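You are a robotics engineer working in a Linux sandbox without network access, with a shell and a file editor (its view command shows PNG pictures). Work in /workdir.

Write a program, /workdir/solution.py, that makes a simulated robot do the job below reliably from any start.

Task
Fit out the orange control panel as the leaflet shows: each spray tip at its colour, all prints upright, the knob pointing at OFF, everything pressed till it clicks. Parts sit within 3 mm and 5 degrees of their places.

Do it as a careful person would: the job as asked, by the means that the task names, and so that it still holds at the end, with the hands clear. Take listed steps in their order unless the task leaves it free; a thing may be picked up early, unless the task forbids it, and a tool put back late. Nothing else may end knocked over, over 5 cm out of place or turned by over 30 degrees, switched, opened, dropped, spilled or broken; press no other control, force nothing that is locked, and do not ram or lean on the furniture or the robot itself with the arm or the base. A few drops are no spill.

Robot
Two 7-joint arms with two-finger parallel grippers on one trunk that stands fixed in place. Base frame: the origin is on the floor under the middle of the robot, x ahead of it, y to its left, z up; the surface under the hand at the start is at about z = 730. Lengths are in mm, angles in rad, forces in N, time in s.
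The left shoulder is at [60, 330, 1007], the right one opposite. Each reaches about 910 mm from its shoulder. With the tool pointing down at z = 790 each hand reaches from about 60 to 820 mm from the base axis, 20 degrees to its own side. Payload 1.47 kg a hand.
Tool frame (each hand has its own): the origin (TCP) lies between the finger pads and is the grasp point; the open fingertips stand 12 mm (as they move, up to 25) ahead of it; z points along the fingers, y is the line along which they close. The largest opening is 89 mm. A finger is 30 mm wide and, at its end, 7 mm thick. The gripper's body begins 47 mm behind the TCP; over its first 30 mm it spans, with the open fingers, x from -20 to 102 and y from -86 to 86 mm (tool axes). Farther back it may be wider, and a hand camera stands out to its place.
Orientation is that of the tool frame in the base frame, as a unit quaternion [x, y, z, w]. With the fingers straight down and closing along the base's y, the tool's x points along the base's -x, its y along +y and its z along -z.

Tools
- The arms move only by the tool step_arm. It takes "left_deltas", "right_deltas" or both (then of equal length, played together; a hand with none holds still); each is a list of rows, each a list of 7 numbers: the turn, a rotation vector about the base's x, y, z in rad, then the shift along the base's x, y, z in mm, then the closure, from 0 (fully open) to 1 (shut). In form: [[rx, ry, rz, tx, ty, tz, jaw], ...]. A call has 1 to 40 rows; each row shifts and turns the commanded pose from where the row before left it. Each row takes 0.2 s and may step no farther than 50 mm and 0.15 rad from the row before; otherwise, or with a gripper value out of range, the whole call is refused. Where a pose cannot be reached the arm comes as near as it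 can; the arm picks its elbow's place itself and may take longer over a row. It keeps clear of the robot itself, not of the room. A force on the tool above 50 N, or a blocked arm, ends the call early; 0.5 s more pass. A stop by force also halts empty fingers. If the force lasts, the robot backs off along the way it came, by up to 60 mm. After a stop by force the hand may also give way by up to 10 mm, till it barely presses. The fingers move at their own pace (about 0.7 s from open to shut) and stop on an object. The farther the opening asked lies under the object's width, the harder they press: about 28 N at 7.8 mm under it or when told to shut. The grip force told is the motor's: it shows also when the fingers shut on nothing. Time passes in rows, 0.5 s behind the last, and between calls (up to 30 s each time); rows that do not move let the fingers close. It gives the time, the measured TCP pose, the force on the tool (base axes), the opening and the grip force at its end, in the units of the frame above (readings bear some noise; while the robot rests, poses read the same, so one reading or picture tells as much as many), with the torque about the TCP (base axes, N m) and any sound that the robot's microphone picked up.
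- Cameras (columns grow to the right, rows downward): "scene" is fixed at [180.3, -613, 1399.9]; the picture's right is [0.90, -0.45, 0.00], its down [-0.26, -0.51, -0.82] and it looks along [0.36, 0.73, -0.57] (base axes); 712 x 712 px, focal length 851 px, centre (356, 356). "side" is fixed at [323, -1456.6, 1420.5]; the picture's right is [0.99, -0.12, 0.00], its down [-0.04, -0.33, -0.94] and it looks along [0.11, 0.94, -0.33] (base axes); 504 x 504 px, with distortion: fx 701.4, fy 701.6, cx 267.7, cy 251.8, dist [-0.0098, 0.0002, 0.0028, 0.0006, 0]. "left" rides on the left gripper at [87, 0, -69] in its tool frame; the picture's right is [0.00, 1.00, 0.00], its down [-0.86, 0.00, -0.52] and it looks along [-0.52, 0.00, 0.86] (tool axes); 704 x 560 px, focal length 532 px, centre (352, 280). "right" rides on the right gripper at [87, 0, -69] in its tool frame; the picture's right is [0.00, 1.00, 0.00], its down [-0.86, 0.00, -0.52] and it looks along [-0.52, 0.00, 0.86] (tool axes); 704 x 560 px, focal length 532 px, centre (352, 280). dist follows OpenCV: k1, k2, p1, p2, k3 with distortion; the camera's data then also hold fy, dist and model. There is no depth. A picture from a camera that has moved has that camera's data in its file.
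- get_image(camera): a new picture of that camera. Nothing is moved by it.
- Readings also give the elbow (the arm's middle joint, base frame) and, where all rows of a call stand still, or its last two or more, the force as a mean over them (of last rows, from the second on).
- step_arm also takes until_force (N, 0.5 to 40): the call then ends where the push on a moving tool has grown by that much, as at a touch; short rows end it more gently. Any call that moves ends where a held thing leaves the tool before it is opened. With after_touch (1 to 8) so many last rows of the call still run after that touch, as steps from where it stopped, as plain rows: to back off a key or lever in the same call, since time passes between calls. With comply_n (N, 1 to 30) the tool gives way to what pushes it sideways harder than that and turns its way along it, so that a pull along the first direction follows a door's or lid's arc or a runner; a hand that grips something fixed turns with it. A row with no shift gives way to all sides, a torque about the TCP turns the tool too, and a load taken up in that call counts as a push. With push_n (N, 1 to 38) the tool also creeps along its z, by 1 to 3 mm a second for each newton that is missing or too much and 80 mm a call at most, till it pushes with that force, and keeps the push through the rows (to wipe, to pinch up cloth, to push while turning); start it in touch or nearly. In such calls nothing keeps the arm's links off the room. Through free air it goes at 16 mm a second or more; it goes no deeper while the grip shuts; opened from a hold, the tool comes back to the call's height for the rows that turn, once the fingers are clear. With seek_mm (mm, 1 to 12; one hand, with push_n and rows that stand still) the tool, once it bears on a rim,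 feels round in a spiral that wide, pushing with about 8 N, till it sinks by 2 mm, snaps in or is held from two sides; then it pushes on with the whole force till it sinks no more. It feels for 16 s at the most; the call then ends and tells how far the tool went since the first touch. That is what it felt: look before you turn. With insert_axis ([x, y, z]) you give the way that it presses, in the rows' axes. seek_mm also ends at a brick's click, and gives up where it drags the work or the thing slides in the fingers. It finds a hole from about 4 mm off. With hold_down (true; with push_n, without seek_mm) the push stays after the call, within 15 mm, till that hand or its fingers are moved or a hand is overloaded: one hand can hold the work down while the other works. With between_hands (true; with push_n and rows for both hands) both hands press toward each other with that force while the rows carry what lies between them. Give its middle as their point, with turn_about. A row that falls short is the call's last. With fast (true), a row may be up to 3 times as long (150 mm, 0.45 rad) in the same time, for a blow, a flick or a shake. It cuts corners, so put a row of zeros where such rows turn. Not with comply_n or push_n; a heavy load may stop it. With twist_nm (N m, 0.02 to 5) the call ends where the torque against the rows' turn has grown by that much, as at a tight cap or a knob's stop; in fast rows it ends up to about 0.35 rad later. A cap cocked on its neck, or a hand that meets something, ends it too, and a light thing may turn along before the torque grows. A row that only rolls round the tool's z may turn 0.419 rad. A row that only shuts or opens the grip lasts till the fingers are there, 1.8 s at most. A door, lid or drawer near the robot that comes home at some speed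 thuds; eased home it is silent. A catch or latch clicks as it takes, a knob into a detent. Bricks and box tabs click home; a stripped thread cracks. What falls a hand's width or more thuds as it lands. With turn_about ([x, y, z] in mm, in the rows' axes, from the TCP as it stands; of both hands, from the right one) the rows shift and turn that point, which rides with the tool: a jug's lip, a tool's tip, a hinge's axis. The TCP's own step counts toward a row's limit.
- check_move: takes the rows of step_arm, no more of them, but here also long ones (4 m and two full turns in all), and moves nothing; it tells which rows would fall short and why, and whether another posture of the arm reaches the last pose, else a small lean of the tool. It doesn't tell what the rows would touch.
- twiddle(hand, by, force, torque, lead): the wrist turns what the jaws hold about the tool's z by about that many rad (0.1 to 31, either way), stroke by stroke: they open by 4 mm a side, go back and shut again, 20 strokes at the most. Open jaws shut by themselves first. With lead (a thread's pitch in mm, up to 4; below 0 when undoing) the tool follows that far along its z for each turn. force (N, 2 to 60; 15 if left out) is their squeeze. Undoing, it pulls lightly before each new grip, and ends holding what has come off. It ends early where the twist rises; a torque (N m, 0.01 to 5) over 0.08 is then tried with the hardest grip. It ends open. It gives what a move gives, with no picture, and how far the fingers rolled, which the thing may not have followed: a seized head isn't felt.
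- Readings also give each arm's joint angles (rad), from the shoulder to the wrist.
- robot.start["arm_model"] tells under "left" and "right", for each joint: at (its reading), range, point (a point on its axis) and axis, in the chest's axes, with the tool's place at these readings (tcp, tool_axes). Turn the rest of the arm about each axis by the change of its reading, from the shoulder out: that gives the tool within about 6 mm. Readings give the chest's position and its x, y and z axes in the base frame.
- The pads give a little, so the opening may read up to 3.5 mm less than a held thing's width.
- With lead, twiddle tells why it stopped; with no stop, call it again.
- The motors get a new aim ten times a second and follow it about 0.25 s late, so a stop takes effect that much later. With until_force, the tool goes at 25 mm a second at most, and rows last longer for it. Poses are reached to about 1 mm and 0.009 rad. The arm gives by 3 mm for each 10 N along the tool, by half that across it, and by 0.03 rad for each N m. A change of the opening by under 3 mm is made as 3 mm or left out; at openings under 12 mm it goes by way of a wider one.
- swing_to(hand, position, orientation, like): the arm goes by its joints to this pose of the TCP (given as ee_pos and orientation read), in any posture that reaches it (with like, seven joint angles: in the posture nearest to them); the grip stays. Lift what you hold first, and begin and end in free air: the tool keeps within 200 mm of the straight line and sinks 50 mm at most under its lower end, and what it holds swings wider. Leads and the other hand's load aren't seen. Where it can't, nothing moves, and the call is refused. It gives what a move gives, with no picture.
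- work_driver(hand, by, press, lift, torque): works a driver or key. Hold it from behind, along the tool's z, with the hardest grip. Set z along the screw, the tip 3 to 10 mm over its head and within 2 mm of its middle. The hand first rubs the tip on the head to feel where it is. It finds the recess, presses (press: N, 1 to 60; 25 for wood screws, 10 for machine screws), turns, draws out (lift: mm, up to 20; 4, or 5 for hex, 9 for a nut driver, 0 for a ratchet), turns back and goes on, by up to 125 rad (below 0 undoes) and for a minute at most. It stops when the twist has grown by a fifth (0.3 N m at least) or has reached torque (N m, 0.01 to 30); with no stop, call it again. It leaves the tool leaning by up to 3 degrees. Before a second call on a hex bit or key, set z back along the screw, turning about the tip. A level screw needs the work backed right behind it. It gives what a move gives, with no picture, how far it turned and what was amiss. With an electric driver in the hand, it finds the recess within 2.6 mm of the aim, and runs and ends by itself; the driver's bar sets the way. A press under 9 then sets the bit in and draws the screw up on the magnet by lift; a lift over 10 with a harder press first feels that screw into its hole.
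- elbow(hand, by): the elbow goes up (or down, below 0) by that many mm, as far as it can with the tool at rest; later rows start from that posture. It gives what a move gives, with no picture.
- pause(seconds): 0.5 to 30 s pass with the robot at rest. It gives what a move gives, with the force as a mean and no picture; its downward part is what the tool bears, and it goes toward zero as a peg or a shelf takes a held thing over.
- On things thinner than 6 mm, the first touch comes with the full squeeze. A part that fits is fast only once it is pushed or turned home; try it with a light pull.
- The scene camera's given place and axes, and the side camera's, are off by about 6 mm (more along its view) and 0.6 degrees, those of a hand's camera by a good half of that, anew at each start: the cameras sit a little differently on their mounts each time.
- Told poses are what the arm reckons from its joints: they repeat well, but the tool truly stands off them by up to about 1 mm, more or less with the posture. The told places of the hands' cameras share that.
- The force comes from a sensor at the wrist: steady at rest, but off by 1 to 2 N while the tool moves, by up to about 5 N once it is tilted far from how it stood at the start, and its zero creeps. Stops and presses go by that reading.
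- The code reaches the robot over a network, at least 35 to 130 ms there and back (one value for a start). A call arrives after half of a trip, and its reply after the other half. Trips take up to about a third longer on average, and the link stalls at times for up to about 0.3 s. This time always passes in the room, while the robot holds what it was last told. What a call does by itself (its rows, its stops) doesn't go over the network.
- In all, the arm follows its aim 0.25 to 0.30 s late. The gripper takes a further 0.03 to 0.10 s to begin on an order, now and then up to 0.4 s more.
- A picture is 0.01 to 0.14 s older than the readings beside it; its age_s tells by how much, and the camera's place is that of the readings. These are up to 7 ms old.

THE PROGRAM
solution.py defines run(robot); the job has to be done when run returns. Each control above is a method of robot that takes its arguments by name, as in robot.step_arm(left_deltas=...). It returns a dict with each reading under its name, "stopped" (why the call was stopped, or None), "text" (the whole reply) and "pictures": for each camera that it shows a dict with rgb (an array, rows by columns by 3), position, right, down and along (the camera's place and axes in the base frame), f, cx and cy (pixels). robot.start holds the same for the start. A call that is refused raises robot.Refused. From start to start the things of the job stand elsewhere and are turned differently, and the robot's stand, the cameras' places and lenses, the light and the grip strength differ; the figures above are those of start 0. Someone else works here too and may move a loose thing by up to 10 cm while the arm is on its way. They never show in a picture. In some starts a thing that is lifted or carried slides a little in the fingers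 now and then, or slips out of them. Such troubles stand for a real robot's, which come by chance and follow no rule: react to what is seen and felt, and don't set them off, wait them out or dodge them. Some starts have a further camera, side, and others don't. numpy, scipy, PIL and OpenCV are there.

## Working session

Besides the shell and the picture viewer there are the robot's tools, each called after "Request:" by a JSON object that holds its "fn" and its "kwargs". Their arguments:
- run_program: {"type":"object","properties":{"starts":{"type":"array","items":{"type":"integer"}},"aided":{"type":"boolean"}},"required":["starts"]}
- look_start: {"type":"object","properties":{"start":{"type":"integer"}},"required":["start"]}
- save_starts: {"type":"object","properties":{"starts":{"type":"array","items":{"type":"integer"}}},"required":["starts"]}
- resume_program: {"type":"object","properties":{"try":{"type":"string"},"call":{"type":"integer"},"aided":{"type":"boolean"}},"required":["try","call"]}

Start 0 reads:
time: 0.0
left_ee_pos: [479.5, 385.9, 991.8]
left_orientation: [0.0, 1.0, 0.0, -0.001]
left_wrist_force: [0.0, 0.0, 0.0]
left_torque: [0.0, 0.0, 0.0]
left_opening: 88.8
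left_gripper_force: 0.0
left_joint angles: [-1.079, -0.271, 0.866, 2.145, 0.22, 1.183, 2.827]
left_elbow: [74.1, 270.9, 1298.1]
right_ee_pos: [461.6, -35.0, 990.0]
right_orientation: [0.0, 1.0, 0.0, 0.0]
right_wrist_force: [0.0, 0.0, 0.0]
right_torque: [0.0, 0.0, 0.0]
right_opening: 88.8
right_gripper_force: 0.0
right_joint angles: [0.358, 0.084, 0.286, 1.878, -0.026, 1.183, -2.489]
right_elbow: [125.0, -290.0, 1295.3]
chest position: [0.1, -0.0, 1007.0]
chest axes: [[1.0, 0.0004, 0.0], [-0.0004, 1.0, 0.0], [0.0, 0.0, 1.0]]
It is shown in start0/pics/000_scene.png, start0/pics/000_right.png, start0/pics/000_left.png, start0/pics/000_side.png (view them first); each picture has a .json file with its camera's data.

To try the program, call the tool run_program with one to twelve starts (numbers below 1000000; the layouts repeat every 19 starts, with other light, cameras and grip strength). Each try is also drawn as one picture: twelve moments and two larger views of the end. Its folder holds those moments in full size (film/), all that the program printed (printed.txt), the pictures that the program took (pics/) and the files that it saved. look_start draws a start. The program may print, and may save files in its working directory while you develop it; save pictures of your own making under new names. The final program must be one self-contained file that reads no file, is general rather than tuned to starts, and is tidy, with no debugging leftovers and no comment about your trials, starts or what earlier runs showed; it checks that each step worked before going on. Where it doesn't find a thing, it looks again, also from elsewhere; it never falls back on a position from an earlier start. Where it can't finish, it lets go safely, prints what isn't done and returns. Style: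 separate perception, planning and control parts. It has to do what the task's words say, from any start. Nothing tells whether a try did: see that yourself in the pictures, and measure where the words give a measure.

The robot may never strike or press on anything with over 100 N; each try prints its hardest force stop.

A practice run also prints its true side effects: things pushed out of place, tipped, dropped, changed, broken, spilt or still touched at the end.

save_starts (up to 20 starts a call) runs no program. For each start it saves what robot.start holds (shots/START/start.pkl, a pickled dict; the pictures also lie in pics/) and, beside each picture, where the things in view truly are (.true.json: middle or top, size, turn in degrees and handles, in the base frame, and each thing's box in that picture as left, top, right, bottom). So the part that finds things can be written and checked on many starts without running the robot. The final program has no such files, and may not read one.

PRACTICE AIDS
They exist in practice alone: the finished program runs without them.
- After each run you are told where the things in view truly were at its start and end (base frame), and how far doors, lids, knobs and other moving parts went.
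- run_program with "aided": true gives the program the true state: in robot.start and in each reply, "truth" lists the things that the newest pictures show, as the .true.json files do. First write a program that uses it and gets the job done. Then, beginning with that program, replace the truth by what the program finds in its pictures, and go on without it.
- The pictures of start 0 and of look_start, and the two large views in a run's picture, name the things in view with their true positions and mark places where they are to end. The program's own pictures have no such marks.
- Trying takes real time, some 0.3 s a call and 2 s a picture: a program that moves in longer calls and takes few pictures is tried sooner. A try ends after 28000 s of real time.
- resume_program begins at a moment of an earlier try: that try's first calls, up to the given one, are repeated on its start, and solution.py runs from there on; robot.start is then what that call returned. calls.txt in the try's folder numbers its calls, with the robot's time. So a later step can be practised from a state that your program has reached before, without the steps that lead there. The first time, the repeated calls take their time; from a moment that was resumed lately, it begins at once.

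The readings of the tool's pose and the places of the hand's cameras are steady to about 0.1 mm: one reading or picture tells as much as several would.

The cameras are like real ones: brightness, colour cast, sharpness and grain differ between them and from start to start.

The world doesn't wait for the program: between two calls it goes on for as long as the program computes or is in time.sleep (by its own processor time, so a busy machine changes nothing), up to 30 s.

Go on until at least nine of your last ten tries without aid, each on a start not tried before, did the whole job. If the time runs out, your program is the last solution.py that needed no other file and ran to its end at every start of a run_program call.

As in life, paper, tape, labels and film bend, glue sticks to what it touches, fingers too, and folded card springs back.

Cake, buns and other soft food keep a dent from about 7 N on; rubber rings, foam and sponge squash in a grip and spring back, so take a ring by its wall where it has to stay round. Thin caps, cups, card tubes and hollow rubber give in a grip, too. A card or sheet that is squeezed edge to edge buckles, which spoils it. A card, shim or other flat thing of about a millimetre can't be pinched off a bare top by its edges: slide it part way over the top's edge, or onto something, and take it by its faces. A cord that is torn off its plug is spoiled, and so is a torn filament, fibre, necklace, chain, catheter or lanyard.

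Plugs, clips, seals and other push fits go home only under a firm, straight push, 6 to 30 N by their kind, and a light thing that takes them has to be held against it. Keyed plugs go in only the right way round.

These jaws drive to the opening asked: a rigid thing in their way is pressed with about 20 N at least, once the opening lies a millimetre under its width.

```bash
cd /workdir; ls -laR . | head -60; nproc; free -g; python3 -V; cat start0/pics/*.json
```

```text
.:
total 16
drwxr-xr-x  4 agent agent 4096 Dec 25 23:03 .
drwxr-xr-x 22 root  root  4096 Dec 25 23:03 ..
drwxr-xr-x  2 agent agent 4096 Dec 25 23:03 pics
drwxr-xr-x  3 agent agent 4096 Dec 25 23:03 start0

./pics:
total 8
drwxr-xr-x 2 agent agent 4096 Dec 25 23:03 .
drwxr-xr-x 4 agent agent 4096 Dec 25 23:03 ..

./start0:
total 12
drwxr-xr-x 3 agent agent 4096 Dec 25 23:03 .
drwxr-xr-x 4 agent agent 4096 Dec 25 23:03 ..
drwxr-xr-x 2 agent agent 4096 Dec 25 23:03 pics

./start0/pics:
total 2036
drwxr-xr-x 2 agent agent   4096 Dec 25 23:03 .
drwxr-xr-x 3 agent agent   4096 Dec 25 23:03 ..
-rw-r--r-- 1 agent agent    191 Jan  1  1970 000_left.json
-rw-r--r-- 1 agent agent 449692 Jan  1  1970 000_left.png
-rw-r--r-- 1 agent agent    191 Jan  1  1970 000_right.json
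-rw-r--r-- 1 agent agent 549212 Jan  1  1970 000_right.png
-rw-r--r-- 1 agent agent    197 Jan  1  1970 000_scene.json
-rw-r--r-- 1 agent agent 676640 Jan  1  1970 000_scene.png
-rw-r--r-- 1 agent agent    275 Jan  1  1970 000_side.json
-rw-r--r-- 1 agent agent 375628 Jan  1  1970 000_side.png
2
               total        used        free      shared  buff/cache   available
Mem:               3           0           3           0           0           3
Swap:              0           0           0
Python 3.13.15
{"position": [392.2, 385.3, 1062.1], "right": [-0.0014, 1.0, 0.0011], "down": [0.856, 0.0007, 0.5169], "along": [0.5169, 0.0016, -0.856], "f": 531.8, "cx": 352.0, "cy": 280.0, "age_s": 0.044}{"position": [375.3, -34.5, 1058.2], "right": [-0.0011, 1.0, 0.0005], "down": [0.8554, 0.0006, 0.518], "along": [0.518, 0.0009, -0.8554], "f": 531.8, "cx": 352.0, "cy": 280.0, "age_s": 0.017}{"position": [180.3, -613.0, 1399.9], "right": [0.8954, -0.4453, 0.0], "down": [-0.2556, -0.5141, -0.8188], "along": [0.3646, 0.7331, -0.5741], "f": 851.3, "cx": 356.0, "cy": 356.0, "age_s": 0.079}{"position": [323.0, -1456.6, 1420.5], "right": [0.9929, -0.1185, 0.0], "down": [-0.039, -0.3267, -0.9443], "along": [0.1119, 0.9377, -0.3291], "f": 701.4, "cx": 267.7, "cy": 251.8, "fy": 701.6, "dist": [-0.0098, 0.0002, 0.0028, 0.0006, 0], "model": "radial", "age_s": 0.081}
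```

View /workdir/start0/pics/000_scene.png

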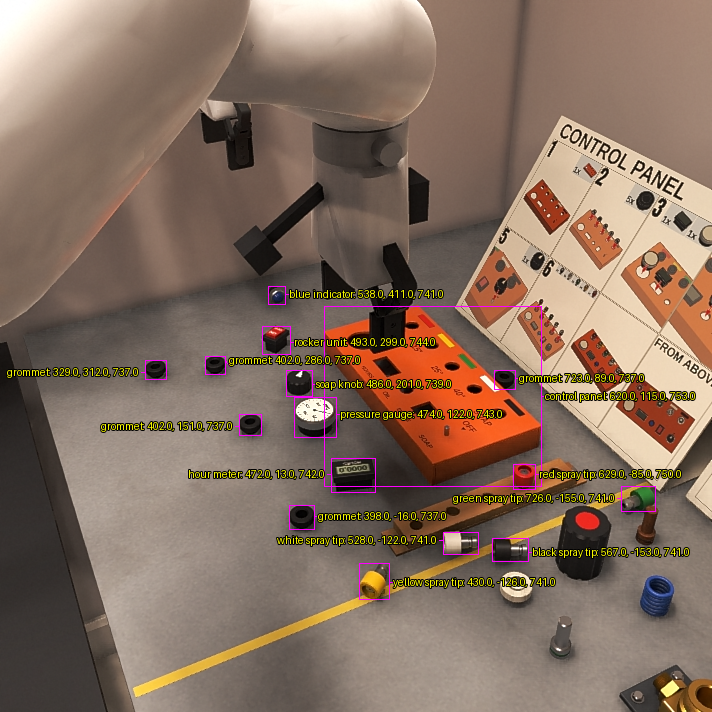

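View /workdir/start0/pics/000_right.png

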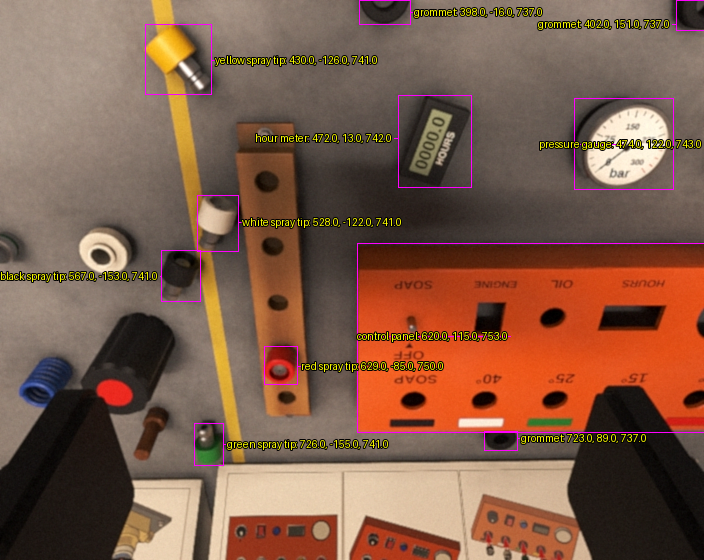

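View /workdir/start0/pics/000_left.png

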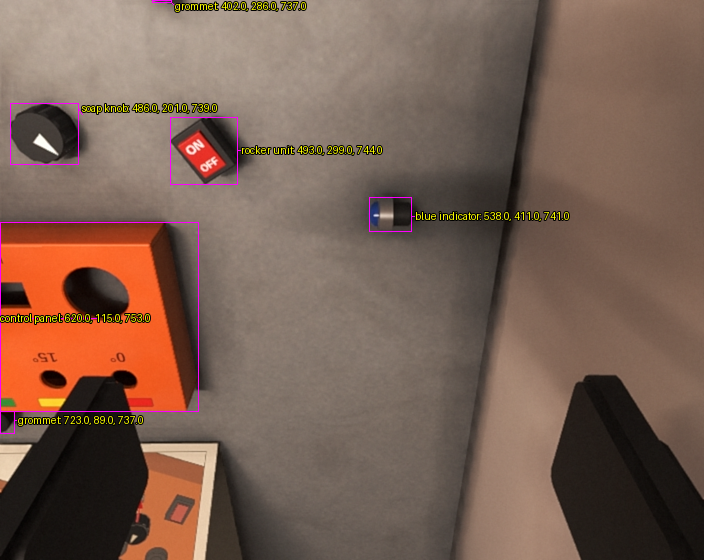

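View /workdir/start0/pics/000_side.png

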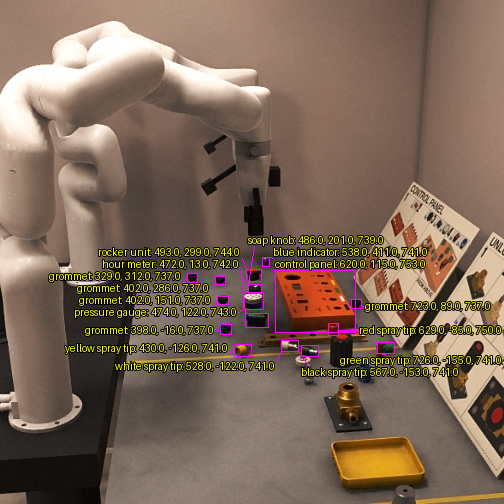

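Request:
{"fn": "save_starts", "kwargs": {"starts": [0,1,2,3,4,5,6,7,8,9,10,11,12,13,14,15,16,17,18]}}

```text
shots/0: start.pkl, pics/000_scene.true.json, pics/000_right.true.json, pics/000_left.true.json, pics/000_side.true.json
shots/1: start.pkl, pics/000_scene.true.json, pics/000_right.true.json, pics/000_left.true.json, pics/000_side.true.json
shots/2: start.pkl, pics/000_scene.true.json, pics/000_right.true.json, pics/000_left.true.json, pics/000_side.true.json
shots/3: start.pkl, pics/000_scene.true.json, pics/000_right.true.json, pics/000_left.true.json, pics/000_side.true.json
shots/4: start.pkl, pics/000_scene.true.json, pics/000_right.true.json, pics/000_left.true.json, pics/000_side.true.json
shots/5: start.pkl, pics/000_scene.true.json, pics/000_right.true.json, pics/000_left.true.json, pics/000_side.true.json
shots/6: start.pkl, pics/000_scene.true.json, pics/000_right.true.json, pics/000_left.true.json, pics/000_side.true.json
shots/7: start.pkl, pics/000_scene.true.json, pics/000_right.true.json, pics/000_left.true.json, pics/000_side.true.json
shots/8: start.pkl, pics/000_scene.true.json, pics/000_right.true.json, pics/000_left.true.json, pics/000_side.true.json
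shots/9: start.pkl, pics/000_scene.true.json, pics/000_right.true.json, pics/000_left.true.json, pics/000_side.true.json
shots/10: start.pkl, pics/000_scene.true.json, pics/000_right.true.json, pics/000_left.true.json, pics/000_side.true.json
shots/11: start.pkl, pics/000_scene.true.json, pics/000_right.true.json, pics/000_left.true.json, pics/000_side.true.json
shots/12: start.pkl, pics/000_scene.true.json, pics/000_right.true.json, pics/000_left.true.json, pics/000_side.true.json
shots/13: start.pkl, pics/000_scene.true.json, pics/000_right.true.json, pics/000_left.true.json, pics/000_side.true.json
shots/14: start.pkl, pics/000_scene.true.json, pics/000_right.true.json, pics/000_left.true.json, pics/000_side.true.json
shots/15: start.pkl, pics/000_scene.true.json, pics/000_right.true.json, pics/000_left.true.json, pics/000_side.true.json
shots/16: start.pkl, pics/000_scene.true.json, pics/000_right.true.json, pics/000_left.true.json, pics/000_side.true.json
shots/17: start.pkl, pics/000_scene.true.json, pics/000_right.true.json, pics/000_left.true.json, pics/000_side.true.json
shots/18: start.pkl, pics/000_scene.true.json, pics/000_right.true.json, pics/000_left.true.json, pics/000_side.true.json
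```

```bash
cd /workdir; ls shots/0 shots/0/pics; cat shots/0/pics/000_scene.true.json; python3 -c "
import pickle
d=pickle.load(open('shots/0/start.pkl','rb'))
for k,v in d.items():
    if k=='pictures':
        for c,p in v.items(): print(c,{a:(b.shape if hasattr(b,'shape') else b) for a,b in p.items()})
    else: print(k,repr(v))
"; pip list 2>/dev/null
```

```text
shots/0:
pics
start.pkl

shots/0/pics:
000_left.json
000_left.png
000_left.true.json
000_right.json
000_right.png
000_right.true.json
000_scene.json
000_scene.png
000_scene.true.json
000_side.json
000_side.png
000_side.true.json
{"time_s": 0.0, "things": [{"name": "control panel", "centre": [620.0, 115.0, 753.0], "size": [290.0, 144.0, 46.0], "yaw": -90.0, "tilt": 0, "foot_top_z": [730.0, 776.0], "box": [324, 306, 541, 486]}, {"name": "grommet", "centre": [398.0, -16.0, 737.0], "size": [26.0, 26.0, 15.0], "yaw": 142.0, "tilt": 0, "foot_top_z": [730.0, 745.0], "box": [289, 505, 314, 529]}, {"name": "red spray tip", "centre": [629.0, -85.0, 750.0], "size": [22.0, 22.0, 33.0], "yaw": -90.0, "tilt": 0, "foot_top_z": [734.0, 767.0], "box": [513, 464, 535, 489]}, {"name": "grommet", "centre": [402.0, 286.0, 737.0], "size": [26.0, 26.0, 15.0], "yaw": -139.0, "tilt": 0, "foot_top_z": [730.0, 745.0], "box": [205, 356, 225, 374]}, {"name": "yellow spray tip", "centre": [430.0, -126.0, 741.0], "size": [22.0, 22.0, 33.0], "yaw": 36.0, "tilt": 90, "foot_top_z": [730.0, 752.0], "box": [359, 563, 389, 599]}, {"name": "grommet", "centre": [723.0, 89.0, 737.0], "size": [26.0, 26.0, 15.0], "yaw": -174.0, "tilt": 0, "foot_top_z": [730.0, 745.0], "box": [494, 370, 515, 389]}, {"name": "green spray tip", "centre": [726.0, -155.0, 741.0], "size": [22.0, 22.0, 33.0], "yaw": -180.0, "tilt": 90, "foot_top_z": [730.0, 752.0], "box":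 [621, 486, 655, 511]}, {"name": "grommet", "centre": [402.0, 151.0, 737.0], "size": [26.0, 26.0, 15.0], "yaw": 76.0, "tilt": 0, "foot_top_z": [730.0, 745.0], "box": [239, 414, 261, 435]}, {"name": "white spray tip", "centre": [528.0, -122.0, 741.0], "size": [22.0, 22.0, 33.0], "yaw": -113.0, "tilt": 90, "foot_top_z": [726.0, 756.0], "box": [443, 532, 478, 554]}, {"name": "grommet", "centre": [329.0, 312.0, 737.0], "size": [26.0, 26.0, 15.0], "yaw": 113.0, "tilt": 0, "foot_top_z": [730.0, 745.0], "box": [145, 360, 166, 379]}, {"name": "black spray tip", "centre": [567.0, -153.0, 741.0], "size": [22.0, 22.0, 33.0], "yaw": 63.0, "tilt": 90, "foot_top_z": [726.0, 756.0], "box": [492, 538, 528, 561]}, {"name": "pressure gauge", "centre": [474.0, 122.0, 743.0], "size": [50.0, 50.0, 27.0], "yaw": 89.0, "tilt": 0, "foot_top_z": [730.0, 757.0], "box": [294, 397, 336, 437]}, {"name": "hour meter", "centre": [472.0, 13.0, 742.0], "size": [46.0, 26.0, 25.0], "yaw": 162.0, "tilt": 0, "foot_top_z": [730.0, 755.0], "box": [331, 458, 375, 492]}, {"name": "blue indicator", "centre": [538.0, 411.0, 741.0], "size": [22.0, 22.0, 27.0], "yaw": 89.0, "tilt": 90, "foot_top_z": [730.0, 752.0], "box": [268, 286, 285, 304]}, {"name": "rocker unit", "centre": [493.0, 299.0, 744.0], "size": [24.0, 32.0, 28.0], "yaw": 122.0, "tilt": 0, "foot_top_z": [730.0, 758.0], "box": [262, 326, 290, 354]}, {"name": "soap knob", "centre": [486.0, 201.0, 739.0], "size": [32.0, 32.0, 18.0], "yaw": -45.0, "tilt": 0, "foot_top_z": [730.0, 749.0], "box": [286, 370, 312, 396]}]}stopped None
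text 'time: 0.0\nleft_ee_pos: [479.5, 385.9, 991.8]\nleft_orientation: [0.0, 1.0, 0.0, -0.001]\nleft_wrist_force: [0.0, 0.0, 0.0]\nleft_torque: [0.0, 0.0, 0.0]\nleft_opening: 88.8\nleft_gripper_force: 0.0\nleft_joint angles: [-1.079, -0.271, 0.866, 2.145, 0.22, 1.183, 2.827]\nleft_elbow: [74.1, 270.9, 1298.1]\nright_ee_pos: [461.6, -35.0, 990.0]\nright_orientation: [0.0, 1.0, 0.0, 0.0]\nright_wrist_force: [0.0, 0.0, 0.0]\nright_torque: [0.0, 0.0, 0.0]\nright_opening: 88.8\nright_gripper_force: 0.0\nright_joint angles: [0.358, 0.084, 0.286, 1.878, -0.026, 1.183, -2.489]\nright_elbow: [125.0, -290.0, 1295.3]\nchest position: [0.1, -0.0, 1007.0]\nchest axes: [[1.0, 0.0004, 0.0], [-0.0004, 1.0, 0.0], [0.0, 0.0, 1.0]]'
time 0.0
left_ee_pos [479.5, 385.9, 991.8]
left_orientation [0.0, 1.0, 0.0, -0.001]
left_wrist_force [0.0, 0.0, 0.0]
left_torque [0.0, 0.0, 0.0]
left_opening 88.8
left_gripper_force 0.0
left_joint angles [-1.079, -0.271, 0.866, 2.145, 0.22, 1.183, 2.827]
left_elbow [74.1, 270.9, 1298.1]
right_ee_pos [461.6, -35.0, 990.0]
right_orientation [0.0, 1.0, 0.0, 0.0]
right_wrist_force [0.0, 0.0, 0.0]
right_torque [0.0, 0.0, 0.0]
right_opening 88.8
right_gripper_force 0.0
right_joint angles [0.358, 0.084, 0.286, 1.878, -0.026, 1.183, -2.489]
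right_elbow [125.0, -290.0, 1295.3]
chest position [0.1, -0.0, 1007.0]
chest axes [[1.0, 0.0004, 0.0], [-0.0004, 1.0, 0.0], [0.0, 0.0, 1.0]]
scene {'position': (3,), 'right': (3,), 'down': (3,), 'along': (3,), 'f': 851.3, 'cx': 356.0, 'cy': 356.0, 'age_s': 0.079, 'rgb': (712, 712, 3)}
right {'position': (3,), 'right': (3,), 'down': (3,), 'along': (3,), 'f': 531.8, 'cx': 352.0, 'cy': 280.0, 'age_s': 0.017, 'rgb': (560, 704, 3)}
left {'position': (3,), 'right': (3,), 'down': (3,), 'along': (3,), 'f': 531.8, 'cx': 352.0, 'cy': 280.0, 'age_s': 0.044, 'rgb': (560, 704, 3)}
side {'position': (3,), 'right': (3,), 'down': (3,), 'along': (3,), 'f': 701.4, 'cx': 267.7, 'cy': 251.8, 'fy': 701.6, 'dist': (5,), 'model': 'radial', 'age_s': 0.081, 'rgb': (504, 504, 3)}
arm_model {'left': {'at': [-1.07774, -0.26965, 0.86621, 2.14553, 0.22061, 1.18316, 2.82726], 'range': [[-3.05433, 3.05433], [-2.02458, 2.05949], [-3.05433, 3.05433], [-0.05236, 3.15905], [-3.05433, 3.05433], [-1.65806, 3.10669], [-3.05433, 3.05433]], 'point': [[60.0, 330.0, 0.0], [60.0, 330.0, 0.0], [23.1, 261.2, 282.4], [73.8, 271.2, 291.5], [407.7, 362.0, 231.6], [407.7, 362.0, 231.6], [479.8, 385.6, 134.5]], 'axis': [[0.0, 0.0, -1.0], [-0.8809, 0.4733, 0.0], [0.1261, 0.2347, -0.9639], [-0.2231, 0.9534, 0.203], [-0.8799, -0.2866, 0.3791], [-0.3095, 0.9509, 0.0006], [0.0013, -0.0002, 1.0]], 'slides': [False, False, False, False, False, False, False], 'tcp': [479.6, 385.6, -15.3], 'tool_axes': [[-1.0, -0.0003, 0.0013], [-0.0003, 1.0, 0.0002], [-0.0013, 0.0002, -1.0]]}, 'right': {'at': [0.35832, 0.0843, 0.28606, 1.87832, -0.02601, 1.18281, -2.48832], 'range': [[-3.05433, 3.05433], [-2.02458, 2.05949], [-3.05433, 3.05433], [-0.05236, 3.15905], [-3.05433, 3.05433], [-1.65806, 3.10669], [-3.05433, 3.05433]], 'point': [[60.0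, -330.0, 0.0], [60.0, -330.0, 0.0], [83.1, -321.3, 292.0], [124.9, -289.9, 287.7], [401.2, -81.0, 229.7], [401.2, -81.0, 229.7], [461.6, -34.9, 132.7]], 'axis': [[0.0, 0.0, 1.0], [-0.3506, 0.9365, 0.0], [0.0789, 0.0295, 0.9964], [-0.5997, 0.7999, 0.0238], [0.7351, 0.5623, -0.3787], [-0.6077, 0.7942, -0.0004], [-0.0001, -0.0005, -1.0]], 'slides': [False, False, False, False, False, False, False], 'tcp': [461.5, -35.0, -17.1], 'tool_axes': [[-1.0, 0.0002, 0.0001], [0.0002, 1.0, -0.0005], [-0.0001, -0.0005, -1.0]]}}
```

```bash
cd /workdir; mkdir -p tmp; python3 -c "
import numpy, scipy, cv2, PIL; print(numpy.__version__, scipy.__version__, cv2.__version__, PIL.__version__)
import importlib
for m in ['torch','sklearn','skimage','matplotlib','numba','mujoco']:
    try: importlib.import_module(m); print(m,'yes')
    except Exception as e: print(m,'no')
"; which gcc g++ cc
cat > tmp/mont.py <<'E'
import cv2,numpy as np,sys
def mont(files,cols,out,scale=1.0):
    ims=[]
    for f in files:
        im=cv2.imread(f)
        im=cv2.resize(im,None,fx=scale,fy=scale,interpolation=cv2.INTER_AREA if scale<1 else cv2.INTER_CUBIC)
        cv2.putText(im,f[-28:],(3,14),0,0.45,(0,255,255),1)
        ims.append(im)
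    h=max(i.shape[0] for i in ims);w=max(i.shape[1] for i in ims)
    rows=(len(ims)+cols-1)//cols
    M=np.zeros((rows*h,cols*w,3),np.uint8)
    for k,i in enumerate(ims):
        M[k//cols*h:k//cols*h+i.shape[0],k%cols*w:k%cols*w+i.shape[1]]=i
    cv2.imwrite(out,M)
if __name__=='__main__':
    mont(sys.argv[4:],int(sys.argv[1]),sys.argv[3],float(sys.argv[2]))
E
python3 tmp/mont.py 3 0.8 tmp/m1.jpg shots/{1,2,3,4,5,6}/pics/000_scene.png
python3 - <<'E'
import json,glob
for s in range(19):
    T={}
    for f in glob.glob(f'/workdir/shots/{s}/pics/*.true.json'):
        for t in json.load(open(f))['things']:
            T[(t['name'],tuple(t['centre']))]=t
    print(s,' | '.join(f"{k[0].replace(' spray tip','').replace('control ','').replace('pressure ','').replace('grommet','g')} {int(k[1][0])},{int(k[1][1])},{int(k[1][2])} y{int(t['yaw'])} t{t['tilt']}" for k,t in sorted(T.items())))
E
```

```text
2.3.5 1.16.1 4.12.0 12.3.0
torch no
sklearn no
skimage no
matplotlib no
numba no
mujoco yes
0 black 567,-153,741 y63 t90 | blue indicator 538,411,741 y89 t90 | panel 620,115,753 y-90 t0 | green 726,-155,741 y-180 t90 | g 329,312,737 y113 t0 | g 398,-16,737 y142 t0 | g 402,151,737 y76 t0 | g 402,286,737 y-139 t0 | g 723,89,737 y-174 t0 | hour meter 472,13,742 y162 t0 | gauge 474,122,743 y89 t0 | red 629,-85,750 y-90 t0 | rocker unit 493,299,744 y122 t0 | soap knob 486,201,739 y-45 t0 | white 528,-122,741 y-113 t90 | yellow 430,-126,741 y36 t90
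1 black 521,1,741 y173 t90 | blue indicator 627,447,741 y179 t90 | panel 601,176,753 y-97 t0 | green 673,-35,750 y-90 t0 | g 422,402,737 y-82 t0 | g 457,457,737 y-33 t0 | g 631,401,737 y-16 t0 | g 694,443,737 y-144 t0 | g 802,393,737 y55 t0 | hour meter 443,320,742 y140 t0 | gauge 450,151,743 y135 t0 | red 629,-35,750 y-90 t0 | rocker unit 577,408,744 y-52 t0 | soap knob 405,241,739 y-117 t0 | white 408,-35,741 y-135 t90 | yellow 315,46,741 y-83 t90
2 black 635,-85,750 y-90 t0 | blue indicator 547,218,741 y170 t90 | panel 682,100,753 y84 t0 | green 814,-126,741 y29 t90 | g 328,234,737 y133 t0 | g 523,366,737 y118 t0 | g 588,311,737 y14 t0 | g 705,376,737 y-121 t0 | g 792,430,737 y32 t0 | hour meter 423,-47,742 y8 t0 | gauge 540,118,743 y-103 t0 | red 741,-131,741 y-146 t90 | rocker unit 449,165,744 y-64 t0 | soap knob 487,35,739 y18 t0 | white 591,-85,750 y-90 t0 | yellow 486,-27,741 y-179 t90
3 black 487,-124,741 y111 t90 | blue indicator 384,316,741 y-136 t90 | panel 615,102,753 y-88 t0 | green 750,-119,741 y69 t90 | g 384,-23,737 y97 t0 | g 495,80,737 y-60 t0 | g 533,409,737 y50 t0 | g 727,199,737 y136 t0 | g 729,21,737 y-124 t0 | hour meter 483,249,742 y-27 t0 | gauge 469,17,743 y7 t0 | red 629,-85,750 y-90 t0 | rocker unit 595,305,744 y-87 t0 | soap knob 480,183,739 y97 t0 | white 541,-85,750 y-90 t0 | yellow 324,59,741 y-132 t90
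4 black 635,-35,750 y-90 t0 | blue indicator 518,303,741 y113 t90 | panel 670,165,753 y-90 t0 | green 771,122,741 y165 t90 | g 363,358,737 y42 t0 | g 469,127,737 y46 t0 | g 605,442,737 y129 t0 | g 695,394,737 y38 t0 | g 780,289,737 y-113 t0 | hour meter 535,114,742 y-46 t0 | gauge 447,278,743 y-86 t0 | red 679,-35,750 y-90 t0 | rocker unit 781,228,744 y143 t0 | soap knob 437,54,739 y46 t0 | white 491,-117,741 y171 t90 | yellow 547,28,741 y90 t90
5 black 635,-85,750 y-90 t0 | blue indicator 434,329,741 y77 t90 | panel 728,112,753 y-87 t0 | green 772,-110,741 y113 t90 | g 477,130,737 y72 t0 | g 486,374,737 y-165 t0 | g 644,392,737 y25 t0 | g 747,336,737 y72 t0 | g 782,384,737 y178 t0 | hour meter 578,30,742 y36 t0 | gauge 595,302,743 y116 t0 | red 679,-85,750 y-90 t0 | rocker unit 471,-29,744 y14 t0 | soap knob 588,218,739 y146 t0 | white 588,-49,741 y-81 t90 | yellow 379,-83,741 y167 t90
6 black 592,-120,741 y101 t90 | blue indicator 748,124,741 y-150 t90 | panel 633,123,753 y-91 t0 | green 744,-82,741 y-179 t90 | g 387,251,737 y-62 t0 | g 414,334,737 y15 t0 | g 517,440,737 y123 t0 | g 526,366,737 y-111 t0 | g 620,393,737 y-154 t0 | hour meter 477,-22,742 y-6 t0 | gauge 495,62,743 y40 t0 | red 629,-85,750 y-90 t0 | rocker unit 423,33,744 y93 t0 | soap knob 469,228,739 y16 t0 | white 422,-93,741 y-149 t90 | yellow 482,-195,741 y5 t90
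7 black 585,15,750 y-90 t0 | blue indicator 432,489,741 y-60 t90 | panel 620,238,753 y-88 t0 | green 756,56,741 y136 t90 | g 327,333,737 y-165 t0 | g 447,154,737 y150 t0 | g 559,439,737 y-60 t0 | g 657,541,737 y-103 t0 | g 740,261,737 y-51 t0 | hour meter 441,-53,742 y-109 t0 | gauge 455,248,743 y-18 t0 | red 629,15,750 y-90 t0 | rocker unit 732,133,744 y1 t0 | soap knob 384,285,739 y14 t0 | white 501,-80,741 y-127 t90 | yellow 366,44,741 y-155 t90
8 black 635,-35,750 y-90 t0 | blue indicator 608,492,741 y57 t90 | panel 672,151,753 y-90 t0 | green 835,-51,741 y23 t90 | g 559,298,737 y48 t0 | g 661,376,737 y74 t0 | g 685,439,737 y-88 t0 | g 779,404,737 y-7 t0 | g 780,293,737 y-53 t0 | hour meter 404,320,742 y-72 t0 | gauge 366,22,743 y-6 t0 | red 679,-35,750 y-90 t0 | rocker unit 783,167,744 y14 t0 | soap knob 535,210,739 y57 t0 | white 514,6,741 y-20 t90 | yellow 471,-137,741 y53 t90
9 black 633,-118,741 y-21 t90 | blue indicator 377,302,741 y-180 t90 | panel 663,128,753 y-87 t0 | green 780,-11,741 y8 t90 | g 520,-11,737 y77 t0 | g 530,317,737 y-139 t0 | g 533,110,737 y118 t0 | g 688,325,737 y164 t0 | g 773,257,737 y2 t0 | hour meter 435,69,742 y123 t0 | gauge 421,-67,743 y-53 t0 | red 684,-117,741 y-73 t90 | rocker unit 435,264,744 y-74 t0 | soap knob 526,228,739 y-119 t0 | white 590,-123,741 y42 t90 | yellow 415,2,741 y2 t90
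10 black 685,-157,741 y11 t90 | blue indicator 698,429,741 y10 t90 | panel 590,143,753 y-85 t0 | green 747,-124,741 y-16 t90 | g 397,206,737 y129 t0 | g 452,123,737 y60 t0 | g 581,451,737 y53 t0 | g 671,383,737 y-170 t0 | g 733,267,737 y121 t0 | hour meter 464,217,742 y-65 t0 | gauge 427,-127,743 y161 t0 | red 629,-85,750 y-90 t0 | rocker unit 495,416,744 y-170 t0 | soap knob 416,-16,739 y-68 t0 | white 515,-52,741 y-169 t90 | yellow 466,64,741 y39 t90
11 black 582,-54,741 y-23 t90 | blue indicator 550,322,741 y171 t90 | panel 626,132,753 y-93 t0 | green 744,-127,741 y133 t90 | g 346,185,737 y-124 t0 | g 386,132,737 y72 t0 | g 457,296,737 y156 t0 | g 671,333,737 y-125 t0 | g 742,120,737 y-168 t0 | hour meter 373,-3,742 y-86 t0 | gauge 446,58,743 y-66 t0 | red 629,-85,750 y-90 t0 | rocker unit 745,42,744 y-112 t0 | soap knob 459,143,739 y99 t0 | white 467,-10,741 y-172 t90 | yellow 436,-145,741 y24 t90
12 black 607,-90,741 y-48 t90 | blue indicator 746,363,741 y-45 t90 | panel 636,190,753 y-89 t0 | green 764,-37,742 y-4 t66 | g 468,152,737 y-115 t0 | g 527,283,737 y17 t0 | g 694,408,737 y-82 t0 | g 706,491,737 y127 t0 | g 784,265,737 y-112 t0 | hour meter 440,64,742 y131 t0 | gauge 445,-46,743 y38 t0 | red 679,-35,750 y-90 t0 | rocker unit 631,439,744 y76 t0 | soap knob 510,85,739 y-160 t0 | white 591,-35,750 y-90 t0 | yellow 556,2,741 y74 t90
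13 black 566,-94,741 y-58 t90 | blue indicator 434,92,741 y-55 t90 | panel 612,186,753 y-88 t0 | green 745,-105,741 y0 t90 | g 307,305,737 y-43 t0 | g 488,332,737 y-168 t0 | g 586,390,737 y50 t0 | g 725,234,737 y-117 t0 | g 744,131,737 y132 t0 | hour meter 494,18,742 y12 t0 | gauge 367,130,743 y27 t0 | red 636,-73,741 y-67 t90 | rocker unit 741,76,744 y-175 t0 | soap knob 495,180,739 y6 t0 | white 478,-120,741 y-127 t90 | yellow 333,55,741 y60 t90
14 black 585,-85,750 y-90 t0 | blue indicator 407,229,741 y90 t90 | panel 628,115,753 y-89 t0 | green 742,-34,741 y147 t90 | g 425,316,737 y21 t0 | g 542,341,737 y3 t0 | g 565,398,737 y-169 t0 | g 658,319,737 y-180 t0 | g 699,428,737 y-142 t0 | hour meter 307,-17,742 y-122 t0 | gauge 439,110,743 y-153 t0 | red 692,-122,741 y-31 t90 | rocker unit 737,132,744 y119 t0 | soap knob 488,-5,739 y-27 t0 | white 466,-156,741 y176 t90 | yellow 497,-85,750 y-90 t0
15 black 593,-54,741 y173 t90 | blue indicator 586,419,741 y-136 t90 | panel 652,144,753 y-88 t0 | green 722,-39,741 y-120 t90 | g 397,398,737 y-7 t0 | g 407,303,737 y128 t0 | g 458,-26,737 y-104 t0 | g 485,258,737 y98 t0 | g 648,338,737 y-70 t0 | hour meter 408,46,742 y153 t0 | gauge 447,123,743 y166 t0 | red 654,-120,741 y27 t90 | rocker unit 519,320,744 y-133 t0 | soap knob 510,26,739 y-90 t0 | white 541,-85,750 y-90 t0 | yellow 497,-204,741 y-68 t90
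16 black 585,-85,750 y-90 t0 | blue indicator 595,343,741 y50 t90 | panel 668,108,753 y-82 t0 | green 673,-85,750 y-90 t0 | g 490,119,737 y-122 t0 | g 522,391,737 y63 t0 | g 539,311,737 y142 t0 | g 654,355,737 y-127 t0 | g 716,305,737 y144 t0 | hour meter 715,-142,742 y123 t0 | gauge 410,125,743 y51 t0 | red 629,-85,750 y-90 t0 | rocker unit 344,20,744 y-6 t0 | soap knob 474,332,739 y-137 t0 | white 541,-85,750 y-90 t0 | yellow 497,-85,750 y-90 t0
17 black 585,-35,750 y-90 t0 | blue indicator 494,359,741 y-169 t90 | panel 624,155,753 y-91 t0 | green 691,-99,741 y-51 t90 | g 294,309,737 y-94 t0 | g 612,376,737 y-30 t0 | g 672,478,737 y-24 t0 | g 676,423,737 y-137 t0 | g 711,368,737 y-120 t0 | hour meter 369,206,742 y-62 t0 | gauge 418,73,743 y35 t0 | red 630,-77,741 y-97 t90 | rocker unit 418,284,744 y148 t0 | soap knob 496,75,739 y25 t0 | white 541,-35,750 y-90 t0 | yellow 351,14,741 y96 t90
18 black 591,-117,741 y173 t90 | blue indicator 370,105,741 y-111 t90 | panel 649,122,753 y-75 t0 | green 750,-131,741 y163 t90 | g 408,283,737 y-71 t0 | g 411,168,737 y35 t0 | g 442,78,737 y166 t0 | g 522,327,737 y96 t0 | g 618,381,737 y-48 t0 | hour meter 522,-141,742 y118 t0 | gauge 283,211,743 y-102 t0 | red 646,-126,741 y-111 t90 | rocker unit 426,-23,744 y34 t0 | soap knob 490,131,739 y-114 t0 | white 541,-85,750 y-90 t0 | yellow 323,-106,741 y-29 t90which: no gcc in (/usr/local/sbin:/usr/local/bin:/usr/sbin:/usr/bin:/sbin:/bin)
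which: no g++ in (/usr/local/sbin:/usr/local/bin:/usr/sbin:/usr/bin:/sbin:/bin)
which: no cc in (/usr/local/sbin:/usr/local/bin:/usr/sbin:/usr/bin:/sbin:/bin)
```

View /workdir/tmp/m1.jpg

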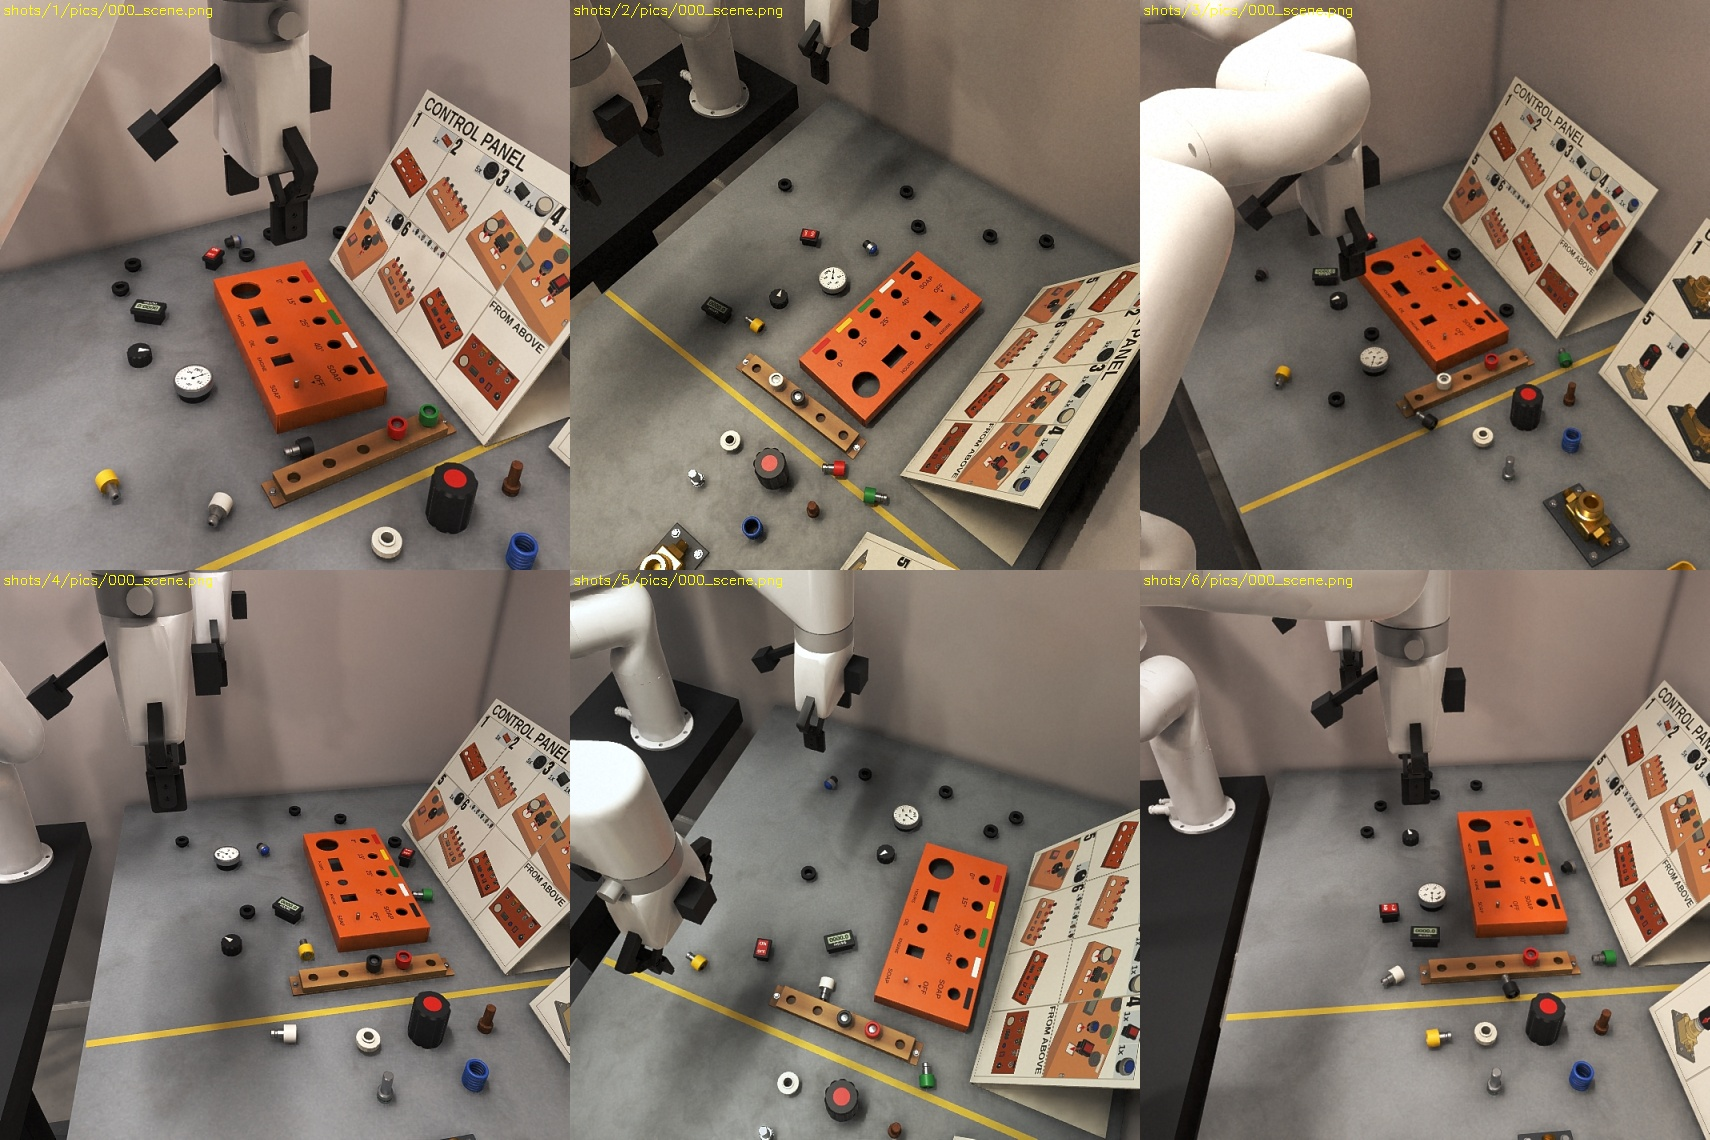

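```bash
cd /workdir; python3 tmp/mont.py 3 0.8 tmp/m1.jpg shots/{7,8,9,10,11,12}/pics/000_scene.png; python3 tmp/mont.py 3 0.8 tmp/m2.jpg shots/{13,14,15,16,17,18}/pics/000_scene.png
```

```text
(no output)
```

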